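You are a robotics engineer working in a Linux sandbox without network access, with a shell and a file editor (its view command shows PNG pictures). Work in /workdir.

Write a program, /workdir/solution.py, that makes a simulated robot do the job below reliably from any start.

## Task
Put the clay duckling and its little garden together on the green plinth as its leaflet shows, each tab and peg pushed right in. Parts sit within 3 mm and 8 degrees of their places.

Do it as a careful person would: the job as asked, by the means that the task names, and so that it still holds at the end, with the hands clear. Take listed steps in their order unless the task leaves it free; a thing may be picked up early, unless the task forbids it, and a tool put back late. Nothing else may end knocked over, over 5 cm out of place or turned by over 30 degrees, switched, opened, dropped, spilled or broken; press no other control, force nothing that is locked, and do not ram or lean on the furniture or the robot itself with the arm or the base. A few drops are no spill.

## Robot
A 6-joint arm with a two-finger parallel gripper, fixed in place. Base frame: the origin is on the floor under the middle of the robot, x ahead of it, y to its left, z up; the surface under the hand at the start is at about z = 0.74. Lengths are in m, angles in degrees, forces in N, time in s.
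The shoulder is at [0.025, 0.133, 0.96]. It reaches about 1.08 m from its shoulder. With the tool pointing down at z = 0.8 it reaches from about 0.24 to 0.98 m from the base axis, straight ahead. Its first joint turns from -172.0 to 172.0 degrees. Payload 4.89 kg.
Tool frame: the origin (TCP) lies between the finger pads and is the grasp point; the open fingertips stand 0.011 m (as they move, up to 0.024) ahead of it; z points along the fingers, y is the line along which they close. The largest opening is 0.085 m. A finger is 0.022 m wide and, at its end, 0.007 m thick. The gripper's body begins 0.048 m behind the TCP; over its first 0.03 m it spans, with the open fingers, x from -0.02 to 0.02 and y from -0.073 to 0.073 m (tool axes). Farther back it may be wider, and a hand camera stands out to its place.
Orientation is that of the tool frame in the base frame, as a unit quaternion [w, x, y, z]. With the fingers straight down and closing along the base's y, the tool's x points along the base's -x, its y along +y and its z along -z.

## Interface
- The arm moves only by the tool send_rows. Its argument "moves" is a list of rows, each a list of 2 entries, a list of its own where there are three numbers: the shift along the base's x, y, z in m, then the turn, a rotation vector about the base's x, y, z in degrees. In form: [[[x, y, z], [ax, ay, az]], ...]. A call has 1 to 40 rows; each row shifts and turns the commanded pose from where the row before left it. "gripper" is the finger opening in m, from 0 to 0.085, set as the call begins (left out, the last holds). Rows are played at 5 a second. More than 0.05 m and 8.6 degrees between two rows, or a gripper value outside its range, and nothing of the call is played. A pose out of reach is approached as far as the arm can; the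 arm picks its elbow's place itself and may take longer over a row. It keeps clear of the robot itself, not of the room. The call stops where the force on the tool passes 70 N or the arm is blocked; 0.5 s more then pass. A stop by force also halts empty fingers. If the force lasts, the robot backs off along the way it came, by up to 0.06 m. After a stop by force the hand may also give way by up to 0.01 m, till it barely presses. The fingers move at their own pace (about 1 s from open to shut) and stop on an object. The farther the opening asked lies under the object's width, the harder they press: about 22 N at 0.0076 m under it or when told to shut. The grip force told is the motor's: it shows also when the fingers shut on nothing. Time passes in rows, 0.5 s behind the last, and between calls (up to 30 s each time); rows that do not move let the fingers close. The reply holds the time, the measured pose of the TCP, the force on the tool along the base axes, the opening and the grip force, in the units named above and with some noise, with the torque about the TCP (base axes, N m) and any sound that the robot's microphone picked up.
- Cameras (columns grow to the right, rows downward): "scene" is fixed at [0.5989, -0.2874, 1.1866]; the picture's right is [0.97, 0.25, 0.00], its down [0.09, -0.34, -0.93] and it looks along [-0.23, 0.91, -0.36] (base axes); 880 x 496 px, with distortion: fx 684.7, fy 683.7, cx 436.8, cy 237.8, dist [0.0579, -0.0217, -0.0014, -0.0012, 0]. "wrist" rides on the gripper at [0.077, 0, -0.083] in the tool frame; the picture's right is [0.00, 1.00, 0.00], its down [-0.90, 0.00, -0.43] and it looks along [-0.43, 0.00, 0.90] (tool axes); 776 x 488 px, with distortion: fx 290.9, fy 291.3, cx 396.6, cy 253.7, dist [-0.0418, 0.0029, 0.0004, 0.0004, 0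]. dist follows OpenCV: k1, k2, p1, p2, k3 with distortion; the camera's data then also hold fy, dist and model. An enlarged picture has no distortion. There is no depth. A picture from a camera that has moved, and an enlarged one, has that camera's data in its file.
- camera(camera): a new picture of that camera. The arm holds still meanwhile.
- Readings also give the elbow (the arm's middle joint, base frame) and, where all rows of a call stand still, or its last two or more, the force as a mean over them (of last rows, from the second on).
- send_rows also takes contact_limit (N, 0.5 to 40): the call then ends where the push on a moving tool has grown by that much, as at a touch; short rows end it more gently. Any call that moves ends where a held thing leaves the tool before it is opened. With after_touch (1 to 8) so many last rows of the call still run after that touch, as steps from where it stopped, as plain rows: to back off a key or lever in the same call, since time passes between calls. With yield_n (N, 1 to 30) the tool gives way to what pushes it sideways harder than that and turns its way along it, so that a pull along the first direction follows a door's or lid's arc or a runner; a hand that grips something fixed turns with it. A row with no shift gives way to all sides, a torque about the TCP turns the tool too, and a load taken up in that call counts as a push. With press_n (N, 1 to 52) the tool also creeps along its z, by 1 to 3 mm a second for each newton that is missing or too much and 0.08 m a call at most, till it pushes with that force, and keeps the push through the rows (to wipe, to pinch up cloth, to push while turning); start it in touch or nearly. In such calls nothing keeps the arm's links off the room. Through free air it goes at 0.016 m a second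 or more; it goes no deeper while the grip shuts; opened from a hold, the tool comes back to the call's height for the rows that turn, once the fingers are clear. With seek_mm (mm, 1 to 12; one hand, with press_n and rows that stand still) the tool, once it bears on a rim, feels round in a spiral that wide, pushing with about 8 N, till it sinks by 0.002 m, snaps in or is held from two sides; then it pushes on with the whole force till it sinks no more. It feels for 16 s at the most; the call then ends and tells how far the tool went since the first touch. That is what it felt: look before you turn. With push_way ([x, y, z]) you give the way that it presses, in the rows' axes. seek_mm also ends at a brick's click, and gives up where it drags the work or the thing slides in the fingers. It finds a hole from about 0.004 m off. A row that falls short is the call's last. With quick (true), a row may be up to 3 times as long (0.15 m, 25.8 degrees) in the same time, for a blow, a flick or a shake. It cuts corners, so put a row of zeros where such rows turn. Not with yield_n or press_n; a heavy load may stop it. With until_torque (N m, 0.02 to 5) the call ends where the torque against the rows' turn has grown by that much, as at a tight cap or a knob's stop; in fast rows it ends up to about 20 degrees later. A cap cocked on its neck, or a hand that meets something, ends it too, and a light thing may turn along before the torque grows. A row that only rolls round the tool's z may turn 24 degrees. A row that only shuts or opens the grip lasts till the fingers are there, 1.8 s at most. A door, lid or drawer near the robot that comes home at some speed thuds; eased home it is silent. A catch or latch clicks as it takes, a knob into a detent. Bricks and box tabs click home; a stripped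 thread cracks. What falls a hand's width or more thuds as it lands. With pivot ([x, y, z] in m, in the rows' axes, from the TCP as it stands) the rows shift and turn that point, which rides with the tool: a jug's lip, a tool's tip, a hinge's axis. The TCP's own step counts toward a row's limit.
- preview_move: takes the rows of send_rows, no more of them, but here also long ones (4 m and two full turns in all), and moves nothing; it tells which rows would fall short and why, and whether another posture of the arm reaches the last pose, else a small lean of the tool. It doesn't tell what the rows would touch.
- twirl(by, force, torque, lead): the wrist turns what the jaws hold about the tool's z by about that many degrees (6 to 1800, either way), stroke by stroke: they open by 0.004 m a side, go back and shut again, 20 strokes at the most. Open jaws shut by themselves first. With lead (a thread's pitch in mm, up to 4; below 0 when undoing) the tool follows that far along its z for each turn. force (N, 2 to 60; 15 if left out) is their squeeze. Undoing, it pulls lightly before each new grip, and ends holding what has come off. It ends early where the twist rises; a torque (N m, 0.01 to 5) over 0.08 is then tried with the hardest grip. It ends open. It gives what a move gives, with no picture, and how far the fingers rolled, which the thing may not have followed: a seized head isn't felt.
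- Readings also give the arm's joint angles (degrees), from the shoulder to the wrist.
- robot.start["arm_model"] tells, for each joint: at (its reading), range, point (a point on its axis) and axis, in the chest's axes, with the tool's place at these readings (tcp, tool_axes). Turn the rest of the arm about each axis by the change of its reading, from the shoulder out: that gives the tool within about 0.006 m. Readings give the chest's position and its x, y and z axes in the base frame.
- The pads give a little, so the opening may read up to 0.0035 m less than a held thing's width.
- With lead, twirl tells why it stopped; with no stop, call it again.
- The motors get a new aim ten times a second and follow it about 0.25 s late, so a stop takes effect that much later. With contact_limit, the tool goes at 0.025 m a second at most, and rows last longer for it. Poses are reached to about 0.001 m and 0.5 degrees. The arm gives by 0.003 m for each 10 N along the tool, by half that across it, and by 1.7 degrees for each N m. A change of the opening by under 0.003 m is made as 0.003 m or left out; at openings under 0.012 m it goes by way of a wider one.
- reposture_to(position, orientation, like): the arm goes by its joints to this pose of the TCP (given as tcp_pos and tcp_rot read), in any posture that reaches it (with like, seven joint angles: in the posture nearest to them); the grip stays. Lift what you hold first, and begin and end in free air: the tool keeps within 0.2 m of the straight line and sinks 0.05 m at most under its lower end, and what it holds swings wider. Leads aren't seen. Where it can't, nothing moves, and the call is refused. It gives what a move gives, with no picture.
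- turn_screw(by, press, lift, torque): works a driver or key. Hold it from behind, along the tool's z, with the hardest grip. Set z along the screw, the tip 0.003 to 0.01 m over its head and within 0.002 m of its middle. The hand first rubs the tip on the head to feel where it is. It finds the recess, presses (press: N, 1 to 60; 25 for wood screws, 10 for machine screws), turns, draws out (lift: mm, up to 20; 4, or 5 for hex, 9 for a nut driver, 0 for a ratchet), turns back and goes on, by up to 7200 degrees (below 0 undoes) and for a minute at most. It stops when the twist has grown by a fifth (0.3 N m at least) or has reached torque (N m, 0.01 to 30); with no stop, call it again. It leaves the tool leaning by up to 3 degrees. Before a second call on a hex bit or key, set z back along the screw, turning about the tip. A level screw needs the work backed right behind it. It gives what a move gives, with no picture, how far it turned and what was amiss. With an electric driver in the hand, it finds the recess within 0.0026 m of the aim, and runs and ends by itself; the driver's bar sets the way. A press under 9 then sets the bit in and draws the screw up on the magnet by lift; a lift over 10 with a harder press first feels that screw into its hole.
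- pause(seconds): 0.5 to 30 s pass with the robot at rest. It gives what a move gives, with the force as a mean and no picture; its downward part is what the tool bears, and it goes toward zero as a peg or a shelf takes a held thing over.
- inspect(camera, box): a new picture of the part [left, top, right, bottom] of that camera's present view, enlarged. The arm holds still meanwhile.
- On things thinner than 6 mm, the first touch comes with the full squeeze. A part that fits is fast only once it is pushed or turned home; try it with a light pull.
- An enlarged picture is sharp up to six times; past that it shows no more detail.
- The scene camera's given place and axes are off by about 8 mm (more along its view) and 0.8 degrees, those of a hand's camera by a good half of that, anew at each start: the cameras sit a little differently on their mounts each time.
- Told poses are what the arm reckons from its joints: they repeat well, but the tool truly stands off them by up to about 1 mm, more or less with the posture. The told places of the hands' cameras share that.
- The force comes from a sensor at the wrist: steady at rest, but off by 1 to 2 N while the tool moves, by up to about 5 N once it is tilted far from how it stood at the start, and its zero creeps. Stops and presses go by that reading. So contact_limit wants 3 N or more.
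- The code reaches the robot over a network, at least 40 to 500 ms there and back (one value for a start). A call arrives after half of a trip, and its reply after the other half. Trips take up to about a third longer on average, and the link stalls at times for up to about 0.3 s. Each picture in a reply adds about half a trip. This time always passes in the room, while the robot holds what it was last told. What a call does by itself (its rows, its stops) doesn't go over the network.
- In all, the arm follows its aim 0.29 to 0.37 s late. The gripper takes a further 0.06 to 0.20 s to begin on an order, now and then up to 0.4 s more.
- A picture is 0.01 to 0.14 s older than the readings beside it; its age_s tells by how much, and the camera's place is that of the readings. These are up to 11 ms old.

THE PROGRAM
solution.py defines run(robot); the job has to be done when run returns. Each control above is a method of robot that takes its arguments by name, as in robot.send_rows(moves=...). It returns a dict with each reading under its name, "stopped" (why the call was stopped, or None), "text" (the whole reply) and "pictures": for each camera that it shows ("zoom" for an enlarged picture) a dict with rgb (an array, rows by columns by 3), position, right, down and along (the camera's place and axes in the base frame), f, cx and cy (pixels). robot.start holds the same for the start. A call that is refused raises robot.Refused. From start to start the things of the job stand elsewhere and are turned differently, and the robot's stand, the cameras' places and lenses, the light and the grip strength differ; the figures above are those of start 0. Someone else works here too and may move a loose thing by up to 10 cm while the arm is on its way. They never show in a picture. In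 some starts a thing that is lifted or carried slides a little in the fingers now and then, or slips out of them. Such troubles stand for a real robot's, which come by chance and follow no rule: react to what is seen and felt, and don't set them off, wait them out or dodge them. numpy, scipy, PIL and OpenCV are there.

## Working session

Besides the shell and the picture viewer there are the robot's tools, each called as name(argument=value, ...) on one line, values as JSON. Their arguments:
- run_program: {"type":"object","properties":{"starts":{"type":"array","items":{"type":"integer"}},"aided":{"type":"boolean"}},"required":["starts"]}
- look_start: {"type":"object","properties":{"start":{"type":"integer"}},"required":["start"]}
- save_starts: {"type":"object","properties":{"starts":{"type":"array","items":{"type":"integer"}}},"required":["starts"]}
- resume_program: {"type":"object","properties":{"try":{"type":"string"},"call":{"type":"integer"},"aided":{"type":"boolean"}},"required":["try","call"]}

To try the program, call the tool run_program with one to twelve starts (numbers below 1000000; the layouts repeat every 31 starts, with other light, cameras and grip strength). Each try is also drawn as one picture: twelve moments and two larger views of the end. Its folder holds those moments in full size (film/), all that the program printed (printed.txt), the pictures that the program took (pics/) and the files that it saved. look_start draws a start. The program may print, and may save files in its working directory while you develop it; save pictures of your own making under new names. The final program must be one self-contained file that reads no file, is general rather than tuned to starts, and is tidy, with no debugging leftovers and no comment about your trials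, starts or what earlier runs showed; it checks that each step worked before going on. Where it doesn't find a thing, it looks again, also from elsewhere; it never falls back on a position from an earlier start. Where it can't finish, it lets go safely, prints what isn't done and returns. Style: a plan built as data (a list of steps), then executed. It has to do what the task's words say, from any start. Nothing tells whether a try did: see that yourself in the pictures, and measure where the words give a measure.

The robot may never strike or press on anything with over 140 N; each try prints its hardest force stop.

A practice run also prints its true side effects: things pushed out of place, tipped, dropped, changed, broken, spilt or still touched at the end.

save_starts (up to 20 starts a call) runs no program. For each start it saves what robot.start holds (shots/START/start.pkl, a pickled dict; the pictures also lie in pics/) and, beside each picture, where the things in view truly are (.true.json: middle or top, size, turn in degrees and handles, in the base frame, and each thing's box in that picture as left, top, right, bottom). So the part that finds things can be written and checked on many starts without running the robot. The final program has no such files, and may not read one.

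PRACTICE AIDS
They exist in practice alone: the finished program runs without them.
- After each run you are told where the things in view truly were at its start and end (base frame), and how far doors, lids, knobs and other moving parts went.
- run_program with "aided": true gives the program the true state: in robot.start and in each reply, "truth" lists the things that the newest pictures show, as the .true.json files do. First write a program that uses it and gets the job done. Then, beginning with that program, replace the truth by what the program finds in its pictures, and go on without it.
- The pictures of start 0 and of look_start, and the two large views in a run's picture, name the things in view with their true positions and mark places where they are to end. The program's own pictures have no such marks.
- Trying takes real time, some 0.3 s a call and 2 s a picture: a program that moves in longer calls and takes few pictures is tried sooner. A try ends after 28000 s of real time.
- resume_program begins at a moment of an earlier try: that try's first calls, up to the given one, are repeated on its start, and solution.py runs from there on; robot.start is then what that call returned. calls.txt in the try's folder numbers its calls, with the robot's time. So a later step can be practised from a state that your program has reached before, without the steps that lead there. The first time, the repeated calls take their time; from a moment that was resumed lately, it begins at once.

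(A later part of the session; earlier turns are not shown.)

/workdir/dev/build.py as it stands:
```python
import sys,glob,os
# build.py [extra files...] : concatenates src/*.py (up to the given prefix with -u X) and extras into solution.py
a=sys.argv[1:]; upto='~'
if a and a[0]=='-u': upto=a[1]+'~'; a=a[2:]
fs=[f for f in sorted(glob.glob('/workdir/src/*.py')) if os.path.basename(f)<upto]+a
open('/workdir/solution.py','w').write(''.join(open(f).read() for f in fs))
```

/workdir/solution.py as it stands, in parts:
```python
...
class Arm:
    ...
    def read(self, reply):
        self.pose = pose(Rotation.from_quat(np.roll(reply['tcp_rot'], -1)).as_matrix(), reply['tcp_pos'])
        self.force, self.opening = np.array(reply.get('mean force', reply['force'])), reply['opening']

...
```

```bash
cd /workdir && cat src/h_arm.py src/j_grasp.py; cat dev/main.py
```

```text
# ---------------------------------------------------------------- moving the arm

class Setback(Exception):
    """Something didn't go as planned; the step is begun anew."""


def straight(A, B, stride):
    """The poses along a straight line from A to B, without A."""
    turning = rotvec(B[:3, :3] @ A[:3, :3].T)
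    count = int(max(np.linalg.norm((B - A)[:3, 3]) / stride, np.degrees(np.linalg.norm(turning)) / 7.5) + 0.999)
    return [pose(Rotation.from_rotvec(turning * t).as_matrix() @ A[:3, :3], (A + t * (B - A))[:3, 3])
            for t in np.linspace(0, 1, max(count, 1) + 1)[1:]]


def swung(A, B):
    """The poses from A to B, without A, with all joints turning evenly."""
    ends = joints_for(np.array([A, B]))
    fine = posture(np.linspace(*ends, 60))[0]
    turning = Rotation.from_matrix(fine[1:, :3, :3] @ fine[:-1, :3, :3].swapaxes(1, 2)).magnitude()
    effort = np.maximum(np.linalg.norm(np.diff(fine[:, :3, 3], axis=0), axis=1) / 0.04, np.degrees(turning) / 7.8)
    shares = np.interp(np.linspace(0, effort.sum(), int(effort.sum()) + 2), np.r_[0, np.cumsum(effort)],
                       np.linspace(0, 1, 60))
    return list(posture(ends[0] + np.outer(shares, ends[1] - ends[0]))[0][1:-1]) + [B]


def route(A, B, obstacles, hub, opening, held=None):
    """A path from A to B that keeps clear of the obstacles: up and toward the hub, across, and down."""
    def via(T, height, pull):
        at = T[:3, 3] + pull * (hub - T[:3, 3]) * [1, 1, 0]
        return pose(T[:3, :3], [at[0], at[1], max(at[2], obstacles.level + height)])

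    if np.isnan(joints_for(B)).any():
        return None
    overreach = 2 + max(-spare_range(joints_for(np.array([A, B]))).min(), 0)
    ends = obstacles.gap(np.array([A, B]), opening, held=held, overreach=overreach)
    best, choice = -6 * MM, None
    options = sorted(itertools.product((0.11, 0.15, 0.19, 0.24, 0.31), (0, 0.15, 0.4, 0.9), (0, 0.15, 0.4, 0.9)),
                     key=lambda o: o[0] + 0.2 * (o[1] + o[2]))
    for height, pull_out, pull_in in options:
        first, second = via(A, height, pull_out), via(B, height, pull_in)
        if spare_range(joints_for(np.array([first, second]))).min() < max(1.9 - overreach, -90):
            continue
        path = straight(A, first, 0.025) + swung(first, second) + [second] + straight(second, B, 0.025)
        poses = np.array([A] + path)
        poses = np.array([T for a, b in zip(poses, poses[1:]) for T in straight(a, b, 0.014)])
        from_ends = cdist(poses[:, :3, 3], [A[:3, 3], B[:3, 3]])
        needed = np.minimum(14 * MM, (ends + 0.1 * from_ends).min(1) - 1.5 * MM)
        gaps = obstacles.gap(poses, opening, held=held, overreach=overreach)
        low = (poses[:, 2, 3] < obstacles.level + 0.085) & (from_ends.min(1) > 0.09)
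        spare = (gaps - needed).min() - 4 * MM * low.any()
        if spare >= 0:
            return path
        if spare > best and gaps.min() > min(ends.min() - MM, 2 * MM):
            best, choice = spare, path
    return choice


class Arm:
    """Plays paths on the robot.  The aim is the pose last commanded, the pose the one last read,
    and the tare the force that was read in free air.
    """

    def __init__(self, robot):
        self.robot = robot
        self.read(robot.start)
        self.aim, self.tare = self.pose, self.force

    def read(self, reply):
        self.pose = pose(Rotation.from_quat(np.roll(reply['tcp_rot'], -1)).as_matrix(), reply['tcp_pos'])
        self.force, self.opening = np.array(reply.get('mean force', reply['force'])), reply['opening']

    def play(self, path, touching=False, **options):
        """Follows the poses and comes to rest.  With a contact limit it ends at a touch; any other stop is a setback."""
        path = [self.aim] + list(path) + [path[-1]] * 2
        rows = [[(b - a)[:3, 3].tolist(), np.degrees(rotvec(b[:3, :3] @ a[:3, :3].T)).tolist()]
                for a, b in zip(path, path[1:])]
        for k in range(0, len(rows), 40):
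            reply = self.robot.send_rows(moves=rows[k:k + 40], **options)
            self.read(reply)
            stop = reply['stopped'] or ('out of reach' if 'out of reach' in reply['text'] else None)
            if stop:
                self.aim = self.pose
                if 'contact_limit' in options and 'as much as was asked' in stop:
                    return
                raise Setback(f"the arm was stopped ({stop.split(';')[0]})")
        self.aim = path[-1]
        if not touching:
            error = rotvec(self.pose @ inv(self.aim))
            self.aim = pose(Rotation.from_rotvec(0.3 * error).as_matrix() @ self.aim[:3, :3],
                            (0.7 * self.aim + 0.3 * self.pose)[:3, 3])

    def line(self, T, stride=0.02, **options):
        self.play(straight(self.aim, T, stride), **options)

    def move_by(self, way, stride=0.02, **options):
        self.line(shift(way) @ self.aim, stride, **options)

    def grip(self, opening):
        self.read(self.robot.send_rows(moves=[[[0, 0, 0], [0, 0, 0]]], gripper=float(np.clip(opening, 0, 0.085))))

    def feel(self, direction, way, limit, stride=1.5 * MM):
        """Moves in short steps, yielding sideways, till the push reaches the limit (N); tells how far it went."""
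        start, gone = self.pose[:3, 3], 0
        for _ in range(int(3 * way / stride) + 6):
            force = self.force - self.tare
            push, gone = -force @ direction, (self.pose[:3, 3] - start) @ direction
            side = force + push * direction
            if gone > way - 0.2 * MM or (push > limit and np.linalg.norm(side) < 0.4 * push):
                break
            ahead = min(stride, way - gone, max(limit + 1.5 - push, 0) * 0.3 * MM) * (np.linalg.norm(side) < 3)
            self.move_by(ahead * direction + 0.12 * MM * side, touching=True)
        return gone


# ---------------------------------------------------------------- choosing a grip

# The tool's pose in the part's frame, the width gripped, how much wider the fingers come, the part's goal.
Grasp = namedtuple('Grasp', 'pose width slack goal cost')
PAD, STANDOFF, HOVER, APPROACH = 11 * MM, 35 * MM, 7 * MM, 20 * MM
SQUEEZE, LETTING_GO = 11 * MM, 4.5 * MM


def short_of(value, enough, scale):
    return (np.maximum(enough - value, 0) / scale) ** 2


def pinches(thing, points, rough=False):
    """Tool poses in the part's frame that pinch these points across level lines or its own axis; widths and costs.

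    A rough pinch closes over the part's middle, however askew the points are that it meets.
    """
    ring, down = heading(np.arange(0, 360, 7.5)), -thing.pose[2, :3]
    axes = ring if abs(down[2]) > 0.996 else np.vstack([ring, ring @ thing.pose[:3, :3]])
    reach = axes @ points.T
    weights = [np.exp((side - side.max(1)[:, None]) / (0.3 * MM)) for side in (-reach, reach)]
    contacts = np.stack([w @ points / w.sum(1)[:, None] for w in weights], 1)
    skew = np.degrees(np.arccos(np.clip((unit(contacts[:, 1] - contacts[:, 0]) * axes).sum(1), -1, 1)))
    wobble = (skew / 14) ** 2 if rough else np.where(skew < 20, (skew / 12) ** 2 + (skew / 13) ** 4, np.inf)
    if rough:
        middle = thing.part.shape.middle
        contacts = middle + ((contacts - middle) * axes[:, None]).sum(2, keepdims=True) * axes[:, None]
    usable = np.flatnonzero((wobble < np.inf) & (abs(axes @ down) < 0.6))
    k, lean, across, deep = map(np.ravel, np.meshgrid(usable, np.radians(np.arange(-67.5, 68, 7.5)),
                                                      np.array([-7.6, -6.4, -4, 0, 4, 6.4, 7.6]) * MM,
                                                      np.array([1.6, 2.4, 3.2, 4.3, 6, 10]) * MM))
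    y, width, middle = axes[k], np.ptp(reach, axis=1)[k], contacts[k].mean(1)
    level = unit(np.cross(y, down))
    z = np.cos(lean)[:, None] * np.cross(level, y) + np.sin(lean)[:, None] * level
    x, half = np.cross(y, z), contacts[k, 1] - middle
    ahead = deep + abs((half * z).sum(1))
    margins = np.array([deep, PAD - abs(across) - abs((half * x).sum(1))])
    cost = short_of(margins, 6 * MM, 1.8 * MM).sum(0) + wobble[k] * (1 + short_of(margins, 4 * MM, 1.5 * MM).sum(0))
    cost += (y @ down / 0.25) ** 2 + 10 * abs(across)
    firm = (margins[1] > 2 * MM) & (margins.sum(0) > 6 * MM)
    origins = middle + z * (ahead - fingertip(width))[:, None] - x * across[:, None]
    return frames(y[firm], z[firm], origins[firm]), width[firm], cost[firm]


def makeshifts(thing):
    """Pinches that only serve to move the part: by its stem, or anyhow over its middle."""
    kinds = [pinches(thing, stem) for stem in thing.part.stems] + [pinches(thing, thing.part.shape.points, True)]
    G, width, cost = map(np.concatenate, zip(*kinds))
    return G, width, cost + 3


def misgivings(G, part, spurned):
    """The cost of pinches for being like those that went wrong before."""
    cost = np.zeros(len(G))
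    for old in spurned:
        unlike = np.inf
        for S in part.turns @ old:
            turned = 2 - abs(G[:, :3, 1] @ S[:3, 1]) - G[:, :3, 2] @ S[:3, 2]
            unlike = np.minimum(unlike, turned / 0.2 + ((G[:, :3, 3] - S[:3, 3]) ** 2).sum(1) / (12 * MM) ** 2)
        cost += 3 * np.exp(-unlike)
    return cost


def awkwardness(T):
    """The cost of tool poses for their lean and for joints near their ends."""
    spare = spare_range(joints_for(T))
    return np.where(spare > 3, 1.2 * (1 + T[:, 2, 2]) + short_of(spare, 15, 8), np.inf)


def tightness(gap):
    return np.where(gap > 0.4 * MM, short_of(gap, 3.5 * MM, 2 * MM), np.inf)


def picks(thing, pinched, obstacles, spurned=()):
    """Those of the pinches that can take the thing from where it lies: poses, widths, slacks and costs."""
    G, width, cost = pinched
    T = thing.pose @ G
    rows = np.flatnonzero(hand_bottom(T, width) > obstacles.level)
    G, T, width = G[rows], T[rows], width[rows]
    cost = cost[rows] + np.maximum(awkwardness(T), awkwardness(T @ shift(-STANDOFF * Z)))
    tight = np.full((2, len(T)), np.inf)
    slacks = np.array([4.5, 9]) * MM
    own = Obstacles(0, [], [moved(np.pad(thing.part.spots[0][:150], ((0, 0), (0, 1))), thing.pose)])
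    rows = np.flatnonzero(cost < np.inf)
    for k, slack in enumerate(slacks):
        tight[k, rows] = tightness(obstacles.gap(T[rows], width[rows], slack, STANDOFF)) + 0.7 * (k == 0)
        rows = rows[tight[k, rows] < np.inf]
    cost = cost + tight.min(0) + misgivings(G, thing.part, spurned)
    rows = np.flatnonzero(cost < np.inf)
    rows = rows[own.gap(T[rows], width[rows], 0, STANDOFF) > -0.8 * MM]
    return G[rows], width[rows], slacks[tight.argmin(0)[rows]], cost[rows]


def best_grasp(picked, goals, surcharges, depth, obstacles, allowance=0.0):
    """The cheapest of the picks for putting the part at one of the goals, coming from so far out along its z."""
    G, width, slack, cost = picked
    best, surcharges = Grasp(None, 0, 0, None, np.inf), np.broadcast_to(surcharges, len(goals))
    kinds = np.unique(goals[:, 2].round(5), axis=0, return_inverse=True)[1]
    for alike in sorted((np.flatnonzero(kinds == k) for k in set(kinds)), key=lambda j: surcharges[j].min()):
        if not len(G) or surcharges[alike].min() + cost.min() > best.cost:
            break
        low = tightness(hand_bottom(goals[alike[0]] @ G, width, LETTING_GO) - obstacles.level + allowance)
        usable = np.flatnonzero(cost + low + surcharges[alike].min() < best.cost)
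        bounds = np.array([(cost + low)[usable] + surcharges[j] + awkwardness(goals[j] @ G[usable]) for j in alike])
        order = np.argsort(bounds, axis=None)[:min((bounds < best.cost).sum(), 40000)]
        for start in range(0, len(order), 400):
            j, k = np.unravel_index(order[start:start + 400], bounds.shape)
            total, j, k = bounds[j, k], alike[j], usable[k]
            if total[0] + 0.1 > best.cost:
                break
            total += tightness(obstacles.gap(goals[j] @ G[k], width[k], LETTING_GO, STANDOFF) + allowance) - low[k]
            free = total < np.inf
            before, farther = ((goals[j] @ shift((depth + way) * Z) @ G[k])[free] for way in (HOVER, APPROACH))
            total[free] += tightness(obstacles.gap(before, width[k][free]) + allowance - 1.5 * MM)
            total[free] += 0.3 * awkwardness(farther)
            if total.min() < best.cost:
                j, k = j[total.argmin()], k[total.argmin()]
                best = Grasp(G[k], width[k], slack[k], goals[j], total.min())
    return None if best.pose is None else best


def raking_pose(thing, way, obstacles, chance):
    """The tool's pose that sets the shut fingertips on the part, as far back as can be, to draw it that way; its cost."""
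    points, ahead = apply(thing.pose, thing.part.spots[0]), unit(way)
    crest = np.average(points, 0, np.exp((points[:, 2] - TABLE) / MM))
    rear = ((crest - points) @ ahead).max() + 4 * MM
    lean, azimuth, spin, short = map(np.ravel, np.meshgrid(np.radians([1, 15, 27, 33, 39, 46, 53]), range(0, 360, 15),
                                                           range(0, 360, 90), np.arange(0, rear + 6 * MM, MM)))
    z = heading(azimuth) * np.sin(lean)[:, None] - np.outer(np.cos(lean), Z)
    T = frames(heading(azimuth + spin), z, 0 * z)
    edge = fingertip(0) * z - np.einsum('nij,nj->ni', T[:, :3, :2], np.sign(T[:, 2, :2].round(3)) * [PAD, 7 * MM])
    T[:, :3, 3] = [*crest[:2], max(crest[2] - 6 * MM, TABLE + 4 * MM)] - np.outer(rear - short, ahead) - edge
    cost = short / (1.5 * MM) + awkwardness(T) + chance.random(len(T))
    for share in (0, 0.5, 1):
        free = cost < np.inf
        cost[free] += tightness(obstacles.gap(shift(share * way) @ T[free], 0)) / 2
    return T[cost.argmin()], cost.min()


# ---- dev: logging wrappers, checkpoints, resume (config in /workdir/dev/cfg.py)
import os as _os
CFG = {}
exec(open('/workdir/dev/cfg.py').read(), CFG)
_P = {p.name: p for p in LOOSE_PARTS + BLOCKS + [PLINTH, MAT, LEAFLET]}
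def dump(w):
    d = lambda t: None if t is None else (t.part.name, t.pose, t.score, t.near)
    s = {k: d(getattr(w, k)) for k in ('mat', 'leaflet', 'plinth', 'held')}
    s.update({k: [d(t) for t in getattr(w, k)] for k in ('blocks', 'loose')})
    s['done'] = {k: d(t) for k, t in w.done.items()}; s['grasp'] = w.grasp and tuple(w.grasp)
    s['plain'] = copy.deepcopy({k: v for k, v in vars(w).items() if k not in s and k not in ('robot', 'arm')})
    s['arm'] = {k: v for k, v in vars(w.arm).items() if k != 'robot'}
    return s
def undump(w, s):
    def mk(d):
        if d is None: return None
        t = Thing(_P[d[0]], d[1]); t.score, t.near = d[2:]; return t
    for k in ('mat', 'leaflet', 'plinth', 'held'): setattr(w, k, mk(s[k]))
    for k in ('blocks', 'loose'): setattr(w, k, [mk(d) for d in s[k]])
    w.done = {k: mk(d) for k, d in s['done'].items()} if 'done' in s else {st.name: mk(d) for st, d in zip(PLAN, s['built'])}
    w.grasp = s.get('grasp') and Grasp(*s['grasp'])
    vars(w).update(copy.deepcopy(s['plain'])); vars(w.arm).update(s['arm'])
def vs_truth(w, t):
    c = [x for x in (w.robot.truth or []) if np.linalg.norm(t.middle - x['centre']) < .03 and t.part.name in x['name'] and not (t.part.name == 'hat' and 'bobble' in x['name'])]
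    s = f"{t.part.name} s{t.score:.2f} t{angle(t.pose[:3, 2], Z):.1f} y{bearing(t.pose[:3, 0]):.1f}" + (f" r{np.degrees(np.arcsin(t.pose[2, 0])):.0f}" if t.part is WING else '')
    if c:
        x = min(c, key=lambda x: np.linalg.norm(t.middle - x['centre'])); s += f" [e{((t.middle - x['centre']) * 1000).round(1)} t{x.get('tilt')} y{x.get('yaw')}]"
    return s
def wrap(cls, name, after=None, before=None):
    if not hasattr(cls, name): return
    f = getattr(cls, name)
    def g(self, *a, **k):
        t0 = _time.process_time(); b = before(self, *a, **k) if before else None
        r = f(self, *a, **k)
        if after:
            m = after(self, r, b, *a, **k)
            if m: say(f"#{self.robot.n} t{self.robot.t:.0f} {name} ({_time.process_time() - t0:.1f}s) {m}")
        return r
    setattr(cls, name, g)
def _ck(w, step=None):
    n = step.name if step else 'end'; w.robot.put('state', n, (w.robot.n, dump(w))); say(f"#{w.robot.n} t{w.robot.t:.0f} == attempt {n}")
def _hd(A, B):
    return f"d{(B[:3, 3] - A[:3, 3]) * 1000} r{np.degrees(rotvec(B @ inv(A)))}"
def _g(t, g):
    return 'None' if g is None else f"{t.part.name} cost {g.cost:.1f} w{g.width * 1000:.1f} lean {angle((t.pose @ g.pose)[:3, 2], -Z):.0f}>{angle((g.goal @ g.pose)[:3, 2], -Z):.0f} goal z{g.goal[2, 3]:.3f} t{angle(g.goal[:3, 2], Z):.0f} y{g.pose[:3, 1]}"
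wrap(Builder, 'regain', before=_ck)
wrap(Builder, 'survey', lambda w, r, b, *a: w.robot.put('state', 'survey', (w.robot.n, dump(w))) or '; '.join(vs_truth(w, t) for t in [w.plinth] + w.loose))
wrap(Builder, 'find', lambda w, r, b, *a: w.robot.put('state', 'found', (w.robot.n, dump(w))) or vs_truth(w, r))
wrap(Builder, 'grasp_for', lambda w, g, b, t, *a: _g(t, g))
wrap(Builder, 'stroke_for', lambda w, r, b, t: 'None' if r is None else f'{t.part.name} way{r[1] * 1000} z{r[0][:3, 2]} y{r[0][:3, 1]} at{apply(inv(w.mat.pose), t.middle) * 1000}')
wrap(Builder, 'as_held', lambda w, g, b, *a: 'None' if g is None else f"cost {g.cost:.1f}")
wrap(Builder, 'take', lambda w, r, b, *a: f"opening {w.arm.opening * 1000:.1f}")
wrap(Builder, 'see_hold', lambda w, r, b, *a, **k: f'{r} ' + vs_truth(w, w.held) + ' ' + _hd(b, w.hold), lambda w, *a, **k: w.hold)
wrap(Builder, 'read_socket', lambda w, r, b, *a, **k: vs_truth(w, w.carried()))
wrap(Builder, 'follow', lambda w, r, b, f, *a, **k: f'{r} ' + vs_truth(w, f) + ' ' + _hd(b, f.pose), lambda w, f, *a, **k: f.pose)
wrap(Builder, 'compare', lambda w, r, b, st, t, *a: vs_truth(w, t) + ' | ' + vs_truth(w, w.host(st)) + ' err %.1f %.1f %.1f' % tuple(np.array(w.seat_error(st, t)) * [1000, 1000, 1]))
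wrap(Builder, 'lay_down', lambda w, r, b, *a: vs_truth(w, w.loose[-1]))
wrap(Builder, 'review', before=lambda w: say(f'#{w.robot.n} t{w.robot.t:.0f} == attempt review'))
def _f0(a, d, *x, **k): a.trace = (d, a.pose[:3, 3], [])
def _f1(a, r, b, *x, **k):
    tr = a.trace[2]; a.trace = None; return f"gone {r * 1000:.1f}/{x[1] * 1000:.1f}: " + ' '.join(tr)
wrap(Arm, 'feel', _f1, _f0)
def _play(a, r, b, *x, **k):
    tr = getattr(a, 'trace', None)
    if tr:
        f = a.force - a.tare; p = -f @ tr[0]; tr[2].append(f"{(a.pose[:3, 3] - tr[1]) @ tr[0] * 1000:.1f}:{p:.1f}/{np.linalg.norm(f + p * tr[0]):.1f}")
wrap(Arm, 'play', _play)
def print(*a): say('PRINT', *a)
_run, _init = run, Builder.__init__
def run(robot):
    r = Rec(robot); saved = None
    if CFG.get('resume'):
        d, n = CFG['resume']
        with open(f'/workdir/runs/{d}/rec.pkl', 'rb') as f:
            while True:
                x = _pk.load(f)
                if x[0] == 'start': r.start = x[2]; r.put(*x)
                if x[0] == 'state' and x[2][0] == n: saved = x[2][1]; r.n = n; break
    def init(w, robot):
        _init(w, robot)
        if saved: undump(w, saved)
    Builder.__init__ = init
    if CFG.get('only'): PLAN[:] = [s for s in PLAN if s.name in CFG['only']]
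    try:
        if CFG.get('patch'): exec(CFG['patch'], globals())
        _run(r)
        say('END ok')
    except Exception:
        say(_tb.format_exc())
    say('time', r.t, 'wall', r.wall, 'cpu', _time.process_time(), 'rss', __import__('resource').getrusage(0).ru_maxrss // 1000)
```

```bash
cd /workdir && cp -r src old/src_018 && python3 dev/build.py dev/harness.py dev/main.py && python3 -c "import ast;ast.parse(open('solution.py').read())" && df -h /workdir | tail -1 && du -sh runs
```

```text
/dev/vda        252G   14G   68G  18% /
13G	runs
```

run_program(starts=[4,5,7,9,12,15,0,8,11,35,36,38], aided=true)

```text
start 4: the program ran to its end; ended at 1538 s after 761 calls; force stops 0; side effects: none; picture: runs/018_start4/film.png
truly, at the start (base frame, m): green plinth middle [0.521, 0.564, 0.802], turned -45.0 degrees; duckling foot middle [0.177, 0.707, 0.751], turned 120.0 degrees; duckling foot middle [0.224, 0.627, 0.748], turned 18.0 degrees; clay toadstool middle [0.426, 0.796, 0.762], turned 32.0 degrees; clay tulip middle [0.179, 0.744, 0.747], turned 108.0 degrees; egg ornament middle [0.506, 0.768, 0.76], turned 3.0 degrees; duckling body middle [0.628, 0.484, 0.763], turned -93.0 degrees; duckling wing middle [0.453, 0.877, 0.746], turned -107.0 degrees; duckling wing middle [0.262, 0.803, 0.746], turned 136.0 degrees; duckling tail middle [0.39, 0.468, 0.746], turned -47.0 degrees; bow collar middle [0.434, 0.438, 0.745], turned -57.0 degrees; duckling head middle [0.737, 0.44, 0.758], turned 4.0 degrees; duckling beak middle [0.471, 0.354, 0.745], turned 146.0 degrees; duckling hat middle [0.561, 0.306, 0.751], turned 140.0 degrees; hat bobble middle [0.676, 0.547, 0.752], turned 80.0 degrees; slotted drying block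 middle [0.334, 0.673, 0.75], turned -45.0 degrees
truly, at the end (base frame, m): green plinth middle [0.521, 0.564, 0.802], turned -45.0 degrees; duckling foot middle [0.514, 0.531, 0.762], turned -30.0 degrees; duckling foot middle [0.489, 0.556, 0.762], turned -60.0 degrees; clay toadstool middle [0.46, 0.582, 0.773], turned 55.0 degrees; clay tulip middle [0.592, 0.552, 0.778], turned 36.0 degrees; egg ornament middle [0.539, 0.503, 0.77], turned 135.0 degrees; duckling body middle [0.528, 0.571, 0.785], turned -44.0 degrees; duckling wing middle [0.551, 0.548, 0.801], turned 46.0 degrees; duckling wing middle [0.505, 0.593, 0.801], turned -134.0 degrees; duckling tail middle [0.548, 0.59, 0.802], turned 136.0 degrees; bow collar middle [0.527, 0.569, 0.813], turned -45.0 degrees; duckling head middle [0.528, 0.571, 0.836], turned -45.0 degrees; duckling beak middle [0.511, 0.553, 0.836], turned -45.0 degrees; duckling hat middle [0.528, 0.571, 0.865], turned -45.0 degrees; hat bobble middle [0.528, 0.571, 0.881], turned -144.0 degrees; slotted drying block middle [0.334, 0.673, 0.75], turned -45.0 degrees

start 5: the program ran to its end; ended at 2073 s after 923 calls; force stops 0; side effects: none; picture: runs/018_start5/film.png
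truly, at the start (base frame, m): green plinth middle [0.524, 0.571, 0.802], turned -46.0 degrees; duckling foot middle [0.328, 0.504, 0.748], turned -137.0 degrees; duckling foot middle [0.403, 0.567, 0.748], turned 150.0 degrees; clay toadstool middle [0.285, 0.548, 0.762], turned -13.0 degrees; clay tulip middle [0.551, 0.688, 0.747], turned -162.0 degrees; egg ornament middle [0.136, 0.671, 0.76], turned 19.0 degrees; duckling body middle [0.38, 0.438, 0.763], turned 52.0 degrees; duckling wing middle [0.123, 0.697, 0.747], turned 118.0 degrees; duckling wing middle [0.403, 0.916, 0.747], turned 37.0 degrees; duckling tail middle [0.563, 0.366, 0.746], turned 37.0 degrees; bow collar middle [0.489, 0.461, 0.745], turned -108.0 degrees; duckling head middle [0.701, 0.546, 0.758], turned -78.0 degrees; duckling beak middle [0.215, 0.678, 0.745], turned 39.0 degrees; duckling hat middle [0.728, 0.401, 0.751], turned -102.0 degrees; hat bobble middle [0.66, 0.472, 0.752], turned -164.0 degrees
truly, at the end (base frame, m): green plinth middle [0.524, 0.571, 0.802], turned -46.0 degrees; duckling foot middle [0.492, 0.564, 0.762], turned -61.0 degrees; duckling foot middle [0.516, 0.539, 0.762], turned -30.0 degrees; clay toadstool middle [0.464, 0.59, 0.773], turned -66.0 degrees; clay tulip middle [0.595, 0.559, 0.778], turned -101.0 degrees; egg ornament middle [0.542, 0.511, 0.77], turned 59.0 degrees; duckling body middle [0.532, 0.578, 0.785], turned -45.0 degrees; duckling wing middle [0.509, 0.601, 0.801], turned -137.0 degrees; duckling wing middle [0.554, 0.555, 0.801], turned 45.0 degrees; duckling tail middle [0.551, 0.597, 0.802], turned 135.0 degrees; bow collar middle [0.53, 0.577, 0.813], turned -46.0 degrees; duckling head middle [0.532, 0.578, 0.836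], turned -46.0 degrees; duckling beak middle [0.514, 0.561, 0.836], turned 135.0 degrees; duckling hat middle [0.532, 0.578, 0.865], turned 133.0 degrees; hat bobble middle [0.532, 0.578, 0.881], turned 58.0 degrees; slotted drying block middle [0.323, 0.682, 0.75], turned -36.0 degrees

start 7: the program ran to its end; ended at 1553 s after 729 calls; force stops 0; side effects: none; picture: runs/018_start7/film.png
truly, at the start (base frame, m): green plinth middle [0.562, 0.525, 0.802], turned -44.0 degrees; duckling foot middle [0.276, 0.532, 0.748], turned -11.0 degrees; duckling foot middle [0.529, 0.738, 0.748], turned -55.0 degrees; clay toadstool middle [0.572, 0.674, 0.762], turned 58.0 degrees; clay tulip middle [0.344, 0.807, 0.747], turned 22.0 degrees; egg ornament middle [0.441, 0.691, 0.754], turned 21.0 degrees; duckling body middle [0.657, 0.358, 0.763], turned -149.0 degrees; duckling wing middle [0.528, 0.866, 0.746], turned -17.0 degrees; duckling wing middle [0.439, 0.87, 0.746], turned 176.0 degrees; duckling tail middle [0.17, 0.615, 0.746], turned 108.0 degrees; bow collar middle [0.482, 0.24, 0.745], turned 10.0 degrees; duckling head middle [0.458, 0.388, 0.758], turned 158.0 degrees; duckling beak middle [0.654, 0.618, 0.745], turned -84.0 degrees; duckling hat middle [0.711, 0.447, 0.751], turned -33.0 degrees; hat bobble middle [0.518, 0.447, 0.752], turned 169.0 degrees; slotted drying block middle [0.369, 0.638, 0.75], turned -45.0 degrees
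truly, at the end (base frame, m): green plinth middle [0.562, 0.525, 0.802], turned -44.0 degrees; duckling foot middle [0.555, 0.492, 0.762], turned -28.0 degrees; duckling foot middle [0.53, 0.517, 0.762], turned -60.0 degrees; clay toadstool middle [0.502, 0.543, 0.773], turned 28.0 degrees; clay tulip middle [0.634, 0.515, 0.778], turned -92.0 degrees; egg ornament middle [0.581, 0.465, 0.77], turned 174.0 degrees; duckling body middle [0.57, 0.532, 0.785], turned -47.0 degrees; duckling wing middle [0.592, 0.509, 0.801], turned 43.0 degrees; duckling wing middle [0.548, 0.556, 0.801], turned -138.0 degrees; duckling tail middle [0.589, 0.551, 0.802], turned 133.0 degrees; bow collar middle [0.568, 0.531, 0.813], turned -44.0 degrees; duckling head middle [0.57, 0.532, 0.836], turned -44.0 degrees; duckling beak middle [0.552, 0.515, 0.836], turned -45.0 degrees; duckling hat middle [0.569, 0.532, 0.865], turned -45.0 degrees; hat bobble middle [0.569, 0.532, 0.881], turned -5.0 degrees; carousel bunny middle [0.729, 0.202, 0.786], turned -45.0 degrees

start 9: the program ran to its end; ended at 2307 s after 965 calls; force stops 0; side effects: none; picture: runs/018_start9/film.png
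truly, at the start (base frame, m): green plinth middle [0.454, 0.565, 0.802], turned -44.0 degrees; duckling foot middle [0.26, 0.763, 0.748], turned -51.0 degrees; duckling foot middle [0.514, 0.672, 0.748], turned -117.0 degrees; clay toadstool middle [0.222, 0.804, 0.762], turned 83.0 degrees; clay tulip middle [0.469, 0.727, 0.747], turned -101.0 degrees; egg ornament middle [0.436, 0.67, 0.751], turned -116.0 degrees; duckling body middle [0.527, 0.359, 0.763], turned 167.0 degrees; duckling wing middle [0.5, 0.709, 0.746], turned -41.0 degrees; duckling wing middle [0.386, 0.48, 0.747], turned -174.0 degrees; duckling tail middle [0.309, 0.364, 0.746], turned -80.0 degrees; bow collar middle [0.589, 0.536, 0.745], turned 134.0 degrees; duckling head middle [0.621, 0.442, 0.758], turned -128.0 degrees; duckling beak middle [0.235, 0.696, 0.745], turned -146.0 degrees; duckling hat middle [0.559, 0.62, 0.751], turned 117.0 degrees; hat bobble middle [0.385, 0.865, 0.752], turned -150.0 degrees; carousel bunny middle [0.623, 0.237, 0.786], turned -45.0 degrees
truly, at the end (base frame, m): green plinth middle [0.454, 0.565, 0.802], turned -44.0 degrees; duckling foot middle [0.447, 0.532, 0.762], turned -28.0 degrees; duckling foot middle [0.421, 0.557, 0.762], turned -60.0 degrees; clay toadstool middle [0.393, 0.582, 0.773], turned -128.0 degrees; clay tulip middle [0.525, 0.554, 0.778], turned -96.0 degrees; egg ornament middle [0.473, 0.504, 0.77], turned 160.0 degrees; duckling body middle [0.461, 0.572, 0.785], turned -45.0 degrees; duckling wing middle [0.438, 0.594, 0.801], turned -135.0 degrees; duckling wing middle [0.483, 0.549, 0.801], turned 45.0 degrees; duckling tail middle [0.48, 0.591, 0.802], turned 135.0 degrees; bow collar middle [0.459, 0.57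, 0.813], turned -45.0 degrees; duckling head middle [0.461, 0.572, 0.836], turned -40.0 degrees; duckling beak middle [0.445, 0.552, 0.836], turned -38.0 degrees; duckling hat middle [0.461, 0.572, 0.865], turned -42.0 degrees; hat bobble middle [0.461, 0.572, 0.88], turned 168.0 degrees; carousel bunny middle [0.623, 0.237, 0.786], turned -45.0 degrees

start 12: the program ran to its end; ended at 1579 s after 775 calls; force stops 1, the hardest at 70 N; side effects: none; picture: runs/018_start12/film.png
truly, at the start (base frame, m): green plinth middle [0.472, 0.559, 0.802], turned 117.0 degrees; duckling foot middle [0.29, 0.908, 0.748], turned 156.0 degrees; duckling foot middle [0.283, 0.5, 0.748], turned 108.0 degrees; clay toadstool middle [0.559, 0.758, 0.762], turned 88.0 degrees; clay tulip middle [0.143, 0.732, 0.747], turned -109.0 degrees; egg ornament middle [0.513, 0.706, 0.76], turned 39.0 degrees; duckling body middle [0.728, 0.461, 0.763], turned -120.0 degrees; duckling wing middle [0.331, 0.867, 0.747], turned 63.0 degrees; duckling wing middle [0.565, 0.654, 0.746], turned -61.0 degrees; duckling tail middle [0.238, 0.842, 0.746], turned 9.0 degrees; bow collar middle [0.602, 0.398, 0.745], turned 119.0 degrees; duckling head middle [0.63, 0.695, 0.758], turned -34.0 degrees; duckling beak middle [0.651, 0.601, 0.745], turned -84.0 degrees; duckling hat middle [0.457, 0.369, 0.751], turned 58.0 degrees; hat bobble middle [0.397, 0.933, 0.752], turned -110.0 degrees; slotted drying block middle [0.334, 0.744, 0.75], turned -45.0 degrees
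truly, at the end (base frame, m): green plinth middle [0.472, 0.56, 0.802], turned 117.0 degrees; duckling foot middle [0.489, 0.589, 0.762], turned 132.0 degrees; duckling foot middle [0.506, 0.557, 0.762], turned 101.0 degrees; clay toadstool middle [0.524, 0.523, 0.773], turned 65.0 degrees; clay tulip middle [0.408, 0.592, 0.778], turned 22.0 degrees; egg ornament middle [0.474, 0.623, 0.77], turned -47.0 degrees; duckling body middle [0.463, 0.555, 0.785], turned 117.0 degrees; duckling wing middle [0.477, 0.526, 0.801], turned 24.0 degrees; duckling wing middle [0.449, 0.584, 0.801], turned -153.0 degrees; duckling tail middle [0.439, 0.543, 0.802], turned -63.0 degrees; bow collar middle [0.466, 0.557, 0.813], turned 117.0 degrees; duckling head middle [0.463, 0.555, 0.836], turned 117.0 degrees; duckling beak middle [0.485, 0.566, 0.836], turned 117.0 degrees; duckling hat middle [0.463, 0.555, 0.865], turned -63.0 degrees; hat bobble middle [0.463, 0.555, 0.881], turned 103.0 degrees; carousel bunny middle [0.693, 0.308, 0.786], turned -45.0 degrees

start 15: the program ran to its end; ended at 1494 s after 720 calls; force stops 0; side effects: none; picture: runs/018_start15/film.png
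truly, at the start (base frame, m): green plinth middle [0.585, 0.604, 0.802], turned -42.0 degrees; duckling foot middle [0.243, 0.686, 0.748], turned -9.0 degrees; duckling foot middle [0.446, 0.529, 0.748], turned -63.0 degrees; clay toadstool middle [0.453, 0.942, 0.762], turned 10.0 degrees; clay tulip middle [0.338, 0.506, 0.747], turned -178.0 degrees; egg ornament middle [0.471, 0.883, 0.76], turned 87.0 degrees; duckling body middle [0.694, 0.402, 0.763], turned 1.0 degrees; duckling wing middle [0.493, 0.495, 0.747], turned -72.0 degrees; duckling wing middle [0.518, 0.527, 0.746], turned -32.0 degrees; duckling tail middle [0.682, 0.673, 0.747], turned -65.0 degrees; bow collar middle [0.785, 0.448, 0.745], turned 67.0 degrees; duckling head middle [0.484, 0.404, 0.758], turned -129.0 degrees; duckling beak middle [0.71, 0.522, 0.745], turned -159.0 degrees; duckling hat middle [0.564, 0.475, 0.751], turned 132.0 degrees; hat bobble middle [0.755, 0.571, 0.752], turned 117.0 degrees
truly, at the end (base frame, m): green plinth middle [0.585, 0.604, 0.802], turned -42.0 degrees; duckling foot middle [0.579, 0.571, 0.762], turned -27.0 degrees; duckling foot middle [0.553, 0.595, 0.762], turned -58.0 degrees; clay toadstool middle [0.524, 0.62, 0.773], turned 35.0 degrees; clay tulip middle [0.657, 0.596, 0.778], turned -126.0 degrees; egg ornament middle [0.607, 0.544, 0.77], turned 163.0 degrees; duckling body middle [0.592, 0.611, 0.785], turned -42.0 degrees; duckling wing middle [0.568, 0.633, 0.801], turned -133.0 degrees; duckling wing middle [0.616, 0.589, 0.801], turned 48.0 degrees; duckling tail middle [0.611, 0.631, 0.802], turned 138.0 degrees; bow collar middle [0.591, 0.609, 0.813], turned -42.0 degrees; duckling head middle [0.592, 0.612, 0.836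], turned -42.0 degrees; duckling beak middle [0.576, 0.593, 0.836], turned -42.0 degrees; duckling hat middle [0.593, 0.611, 0.865], turned 138.0 degrees; hat bobble middle [0.592, 0.611, 0.88], turned -4.0 degrees; carousel bunny middle [0.729, 0.272, 0.786], turned -45.0 degrees

start 0: the program ran to its end; ended at 1872 s after 887 calls; force stops 0; side effects: none; picture: runs/018_start0/film.png
truly, at the start (base frame, m): green plinth middle [0.46, 0.582, 0.802], turned -44.0 degrees; duckling foot middle [0.161, 0.567, 0.748], turned 44.0 degrees; duckling foot middle [0.363, 0.532, 0.748], turned -175.0 degrees; clay toadstool middle [0.495, 0.694, 0.762], turned -17.0 degrees; clay tulip middle [0.455, 0.853, 0.747], turned -157.0 degrees; egg ornament middle [0.435, 0.768, 0.76], turned -144.0 degrees; duckling body middle [0.363, 0.427, 0.763], turned -88.0 degrees; duckling wing middle [0.218, 0.555, 0.746], turned -28.0 degrees; duckling wing middle [0.376, 0.829, 0.746], turned 129.0 degrees; duckling tail middle [0.295, 0.747, 0.746], turned 77.0 degrees; bow collar middle [0.687, 0.46, 0.745], turned 59.0 degrees; duckling head middle [0.529, 0.471, 0.758], turned 77.0 degrees; duckling beak middle [0.587, 0.537, 0.745], turned 45.0 degrees; duckling hat middle [0.591, 0.345, 0.751], turned -173.0 degrees; hat bobble middle [0.569, 0.629, 0.752], turned -154.0 degrees; carousel bunny middle [0.623, 0.237, 0.786], turned -45.0 degrees
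truly, at the end (base frame, m): green plinth middle [0.46, 0.582, 0.802], turned -44.0 degrees; duckling foot middle [0.453, 0.549, 0.762], turned -29.0 degrees; duckling foot middle [0.427, 0.574, 0.762], turned -60.0 degrees; clay toadstool middle [0.399, 0.6, 0.773], turned 106.0 degrees; clay tulip middle [0.531, 0.572, 0.778], turned -139.0 degrees; egg ornament middle [0.478, 0.521, 0.77], turned -159.0 degrees; duckling body middle [0.467, 0.589, 0.785], turned -44.0 degrees; duckling wing middle [0.49, 0.566, 0.801], turned 46.0 degrees; duckling wing middle [0.444, 0.612, 0.801], turned -135.0 degrees; duckling tail middle [0.486, 0.609, 0.802], turned 136.0 degrees; bow collar middle [0.465, 0.588, 0.813], turned -44.0 degrees; duckling head middle [0.467, 0.59, 0.836], turned -44.0 degrees; duckling beak middle [0.449, 0.572, 0.836], turned -46.0 degrees; duckling hat middle [0.467, 0.589, 0.865], turned 136.0 degrees; hat bobble middle [0.467, 0.589, 0.881], turned 146.0 degrees; carousel bunny middle [0.623, 0.237, 0.786], turned -45.0 degrees

start 8: the program ran to its end; ended at 1618 s after 790 calls; force stops 0; side effects: none; picture: runs/018_start8/film.png
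truly, at the start (base frame, m): green plinth middle [0.676, 0.458, 0.802], turned 46.0 degrees; duckling foot middle [0.512, 0.553, 0.748], turned 158.0 degrees; duckling foot middle [0.538, 0.919, 0.748], turned 118.0 degrees; clay toadstool middle [0.3, 0.764, 0.762], turned -162.0 degrees; clay tulip middle [0.601, 0.683, 0.747], turned 18.0 degrees; egg ornament middle [0.709, 0.588, 0.76], turned 38.0 degrees; duckling body middle [0.417, 0.366, 0.763], turned 123.0 degrees; duckling wing middle [0.425, 0.758, 0.746], turned 42.0 degrees; duckling wing middle [0.523, 0.395, 0.747], turned 139.0 degrees; duckling tail middle [0.336, 0.579, 0.747], turned -148.0 degrees; bow collar middle [0.823, 0.496, 0.745], turned 59.0 degrees; duckling head middle [0.625, 0.608, 0.758], turned 57.0 degrees; duckling beak middle [0.277, 0.684, 0.745], turned -28.0 degrees; duckling hat middle [0.765, 0.556, 0.751], turned 158.0 degrees; hat bobble middle [0.655, 0.692, 0.752], turned 132.0 degrees
truly, at the end (base frame, m): green plinth middle [0.676, 0.458, 0.802], turned 46.0 degrees; duckling foot middle [0.684, 0.425, 0.762], turned 29.0 degrees; duckling foot middle [0.709, 0.451, 0.762], turned 62.0 degrees; clay toadstool middle [0.658, 0.397, 0.773], turned 120.0 degrees; clay tulip middle [0.686, 0.528, 0.778], turned 10.0 degrees; egg ornament middle [0.737, 0.477, 0.77], turned 132.0 degrees; duckling body middle [0.669, 0.465, 0.785], turned 46.0 degrees; duckling wing middle [0.647, 0.441, 0.801], turned -43.0 degrees; duckling wing middle [0.692, 0.488, 0.801], turned 136.0 degrees; duckling tail middle [0.649, 0.484, 0.802], turned -134.0 degrees; bow collar middle [0.67, 0.464, 0.813], turned 46.0 degrees; duckling head middle [0.669, 0.465, 0.836], turned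 46.0 degrees; duckling beak middle [0.687, 0.448, 0.836], turned 46.0 degrees; duckling hat middle [0.669, 0.465, 0.865], turned -134.0 degrees; hat bobble middle [0.669, 0.465, 0.881], turned -64.0 degrees; carousel bunny middle [0.764, 0.237, 0.786], turned -45.0 degrees

start 11: the program ran to its end; ended at 1557 s after 761 calls; force stops 0; side effects: none; picture: runs/018_start11/film.png
truly, at the start (base frame, m): green plinth middle [0.475, 0.546, 0.802], turned 46.0 degrees; duckling foot middle [0.29, 0.575, 0.748], turned 107.0 degrees; duckling foot middle [0.419, 0.92, 0.748], turned 135.0 degrees; clay toadstool middle [0.232, 0.823, 0.762], turned 161.0 degrees; clay tulip middle [0.481, 0.693, 0.747], turned 129.0 degrees; egg ornament middle [0.359, 0.491, 0.76], turned -11.0 degrees; duckling body middle [0.662, 0.413, 0.763], turned 28.0 degrees; duckling wing middle [0.196, 0.625, 0.747], turned -159.0 degrees; duckling wing middle [0.561, 0.716, 0.746], turned -43.0 degrees; duckling tail middle [0.166, 0.746, 0.747], turned 146.0 degrees; bow collar middle [0.675, 0.531, 0.745], turned -65.0 degrees; duckling head middle [0.628, 0.583, 0.758], turned 134.0 degrees; duckling beak middle [0.578, 0.637, 0.745], turned -15.0 degrees; duckling hat middle [0.458, 0.344, 0.751], turned -17.0 degrees; hat bobble middle [0.298, 0.893, 0.752], turned 116.0 degrees; slotted drying block middle [0.298, 0.709, 0.75], turned -45.0 degrees
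truly, at the end (base frame, m): green plinth middle [0.475, 0.546, 0.802], turned 46.0 degrees; duckling foot middle [0.484, 0.514, 0.762], turned 30.0 degrees; duckling foot middle [0.508, 0.539, 0.762], turned 61.0 degrees; clay toadstool middle [0.458, 0.485, 0.773], turned 22.0 degrees; clay tulip middle [0.485, 0.617, 0.778], turned -161.0 degrees; egg ornament middle [0.536, 0.566, 0.77], turned 159.0 degrees; duckling body middle [0.468, 0.553, 0.785], turned 43.0 degrees; duckling wing middle [0.444, 0.531, 0.801], turned -48.0 degrees; duckling wing middle [0.492, 0.575, 0.801], turned -45.0 degrees; duckling tail middle [0.449, 0.573, 0.802], turned -136.0 degrees; bow collar middle [0.47, 0.551, 0.813], turned 46.0 degrees; duckling head middle [0.468, 0.553, 0.836], turned 46.0 degrees; duckling beak middle [0.486, 0.536, 0.836], turned 46.0 degrees; duckling hat middle [0.468, 0.553, 0.865], turned 45.0 degrees; hat bobble middle [0.468, 0.553, 0.881], turned -177.0 degrees; slotted drying block middle [0.298, 0.709, 0.75], turned -45.0 degrees

start 35: the program ran to its end; ended at 1743 s after 889 calls; force stops 0; side effects: none; picture: runs/018_start35/film.png
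truly, at the start (base frame, m): green plinth middle [0.521, 0.564, 0.802], turned -45.0 degrees; duckling foot middle [0.177, 0.707, 0.751], turned 120.0 degrees; duckling foot middle [0.224, 0.627, 0.748], turned 18.0 degrees; clay toadstool middle [0.426, 0.796, 0.762], turned 32.0 degrees; clay tulip middle [0.179, 0.744, 0.747], turned 108.0 degrees; egg ornament middle [0.506, 0.768, 0.76], turned 3.0 degrees; duckling body middle [0.628, 0.484, 0.763], turned -93.0 degrees; duckling wing middle [0.453, 0.877, 0.746], turned -107.0 degrees; duckling wing middle [0.262, 0.803, 0.746], turned 136.0 degrees; duckling tail middle [0.39, 0.468, 0.746], turned -47.0 degrees; bow collar middle [0.434, 0.438, 0.745], turned -57.0 degrees; duckling head middle [0.737, 0.44, 0.758], turned 4.0 degrees; duckling beak middle [0.471, 0.354, 0.745], turned 146.0 degrees; duckling hat middle [0.561, 0.306, 0.751], turned 140.0 degrees; hat bobble middle [0.676, 0.547, 0.752], turned 80.0 degrees; carousel bunny middle [0.693, 0.237, 0.786], turned -45.0 degrees
truly, at the end (base frame, m): green plinth middle [0.521, 0.564, 0.802], turned -45.0 degrees; duckling foot middle [0.514, 0.531, 0.762], turned -28.0 degrees; duckling foot middle [0.488, 0.556, 0.762], turned -61.0 degrees; clay toadstool middle [0.461, 0.582, 0.773], turned 101.0 degrees; clay tulip middle [0.592, 0.552, 0.778], turned 149.0 degrees; egg ornament middle [0.54, 0.503, 0.77], turned 142.0 degrees; duckling body middle [0.528, 0.57, 0.785], turned -44.0 degrees; duckling wing middle [0.551, 0.548, 0.801], turned 46.0 degrees; duckling wing middle [0.506, 0.593, 0.801], turned 44.0 degrees; duckling tail middle [0.548, 0.59, 0.802], turned 136.0 degrees; bow collar middle [0.527, 0.569, 0.813], turned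 -45.0 degrees; duckling head middle [0.528, 0.571, 0.836], turned -45.0 degrees; duckling beak middle [0.511, 0.554, 0.836], turned -44.0 degrees; duckling hat middle [0.528, 0.57, 0.865], turned 135.0 degrees; hat bobble middle [0.528, 0.571, 0.881], turned -157.0 degrees; carousel bunny middle [0.693, 0.237, 0.786], turned -45.0 degrees

start 36: the program ran to its end; ended at 1814 s after 790 calls; force stops 0; side effects: none; picture: runs/018_start36/film.png
truly, at the start (base frame, m): green plinth middle [0.524, 0.571, 0.802], turned -46.0 degrees; duckling foot middle [0.328, 0.504, 0.748], turned -137.0 degrees; duckling foot middle [0.403, 0.567, 0.748], turned 150.0 degrees; clay toadstool middle [0.285, 0.548, 0.762], turned -13.0 degrees; clay tulip middle [0.551, 0.688, 0.747], turned -162.0 degrees; egg ornament middle [0.136, 0.671, 0.76], turned 19.0 degrees; duckling body middle [0.38, 0.438, 0.763], turned 52.0 degrees; duckling wing middle [0.123, 0.697, 0.747], turned 118.0 degrees; duckling wing middle [0.403, 0.916, 0.747], turned 37.0 degrees; duckling tail middle [0.563, 0.366, 0.746], turned 37.0 degrees; bow collar middle [0.489, 0.461, 0.745], turned -108.0 degrees; duckling head middle [0.701, 0.546, 0.758], turned -78.0 degrees; duckling beak middle [0.215, 0.678, 0.745], turned 39.0 degrees; duckling hat middle [0.728, 0.401, 0.751], turned -102.0 degrees; hat bobble middle [0.66, 0.472, 0.752], turned -164.0 degrees; slotted drying block middle [0.319, 0.685, 0.75], turned -37.0 degrees
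truly, at the end (base frame, m): green plinth middle [0.525, 0.571, 0.802], turned -46.0 degrees; duckling foot middle [0.492, 0.564, 0.762], turned -62.0 degrees; duckling foot middle [0.517, 0.539, 0.762], turned -30.0 degrees; clay toadstool middle [0.464, 0.59, 0.773], turned 70.0 degrees; clay tulip middle [0.596, 0.559, 0.778], turned -86.0 degrees; egg ornament middle [0.542, 0.511, 0.77], turned 54.0 degrees; duckling body middle [0.532, 0.578, 0.785], turned -46.0 degrees; duckling wing middle [0.509, 0.601, 0.801], turned 44.0 degrees; duckling wing middle [0.554, 0.555, 0.801], turned 44.0 degrees; duckling tail middle [0.551, 0.597, 0.802], turned 134.0 degrees; bow collar middle [0.53, 0.577, 0.813], turned -46.0 degrees; duckling head middle [0.532, 0.579, 0.836], turned -46.0 degrees; duckling beak middle [0.514, 0.561, 0.836], turned -46.0 degrees; duckling hat middle [0.532, 0.578, 0.865], turned -46.0 degrees; hat bobble middle [0.532, 0.578, 0.881], turned -94.0 degrees; carousel bunny middle [0.693, 0.237, 0.786], turned -45.0 degrees

start 38: the program ran to its end; ended at 2472 s after 1027 calls; force stops 0; side effects: none; picture: runs/018_start38/film.png
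truly, at the start (base frame, m): green plinth middle [0.562, 0.525, 0.802], turned -44.0 degrees; duckling foot middle [0.276, 0.532, 0.748], turned -11.0 degrees; duckling foot middle [0.529, 0.738, 0.748], turned -55.0 degrees; clay toadstool middle [0.572, 0.674, 0.762], turned 58.0 degrees; clay tulip middle [0.344, 0.807, 0.747], turned 22.0 degrees; egg ornament middle [0.441, 0.691, 0.754], turned 21.0 degrees; duckling body middle [0.657, 0.358, 0.763], turned -149.0 degrees; duckling wing middle [0.528, 0.866, 0.746], turned -17.0 degrees; duckling wing middle [0.439, 0.87, 0.746], turned 176.0 degrees; duckling tail middle [0.17, 0.615, 0.746], turned 108.0 degrees; bow collar middle [0.482, 0.24, 0.745], turned 10.0 degrees; duckling head middle [0.458, 0.388, 0.758], turned 158.0 degrees; duckling beak middle [0.654, 0.618, 0.745], turned -84.0 degrees; duckling hat middle [0.711, 0.447, 0.751], turned -33.0 degrees; hat bobble middle [0.518, 0.447, 0.752], turned 169.0 degrees; slotted drying block middle [0.369, 0.638, 0.75], turned -45.0 degrees
truly, at the end (base frame, m): green plinth middle [0.563, 0.525, 0.802], turned -44.0 degrees; duckling foot middle [0.556, 0.492, 0.762], turned -28.0 degrees; duckling foot middle [0.53, 0.517, 0.762], turned -60.0 degrees; clay toadstool middle [0.502, 0.543, 0.773], turned 70.0 degrees; clay tulip middle [0.633, 0.514, 0.778], turned -83.0 degrees; egg ornament middle [0.582, 0.464, 0.77], turned 178.0 degrees; duckling body middle [0.57, 0.532, 0.785], turned -45.0 degrees; duckling wing middle [0.593, 0.509, 0.801], turned 45.0 degrees; duckling wing middle [0.547, 0.555, 0.801], turned -135.0 degrees; duckling tail middle [0.589, 0.552, 0.802], turned 135.0 degrees; bow collar middle [0.568, 0.531,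 0.813], turned -45.0 degrees; duckling head middle [0.57, 0.533, 0.836], turned -45.0 degrees; duckling beak middle [0.552, 0.515, 0.836], turned -45.0 degrees; duckling hat middle [0.57, 0.532, 0.865], turned 139.0 degrees; hat bobble middle [0.57, 0.532, 0.881], turned -128.0 degrees; carousel bunny middle [0.729, 0.202, 0.786], turned -45.0 degrees
```

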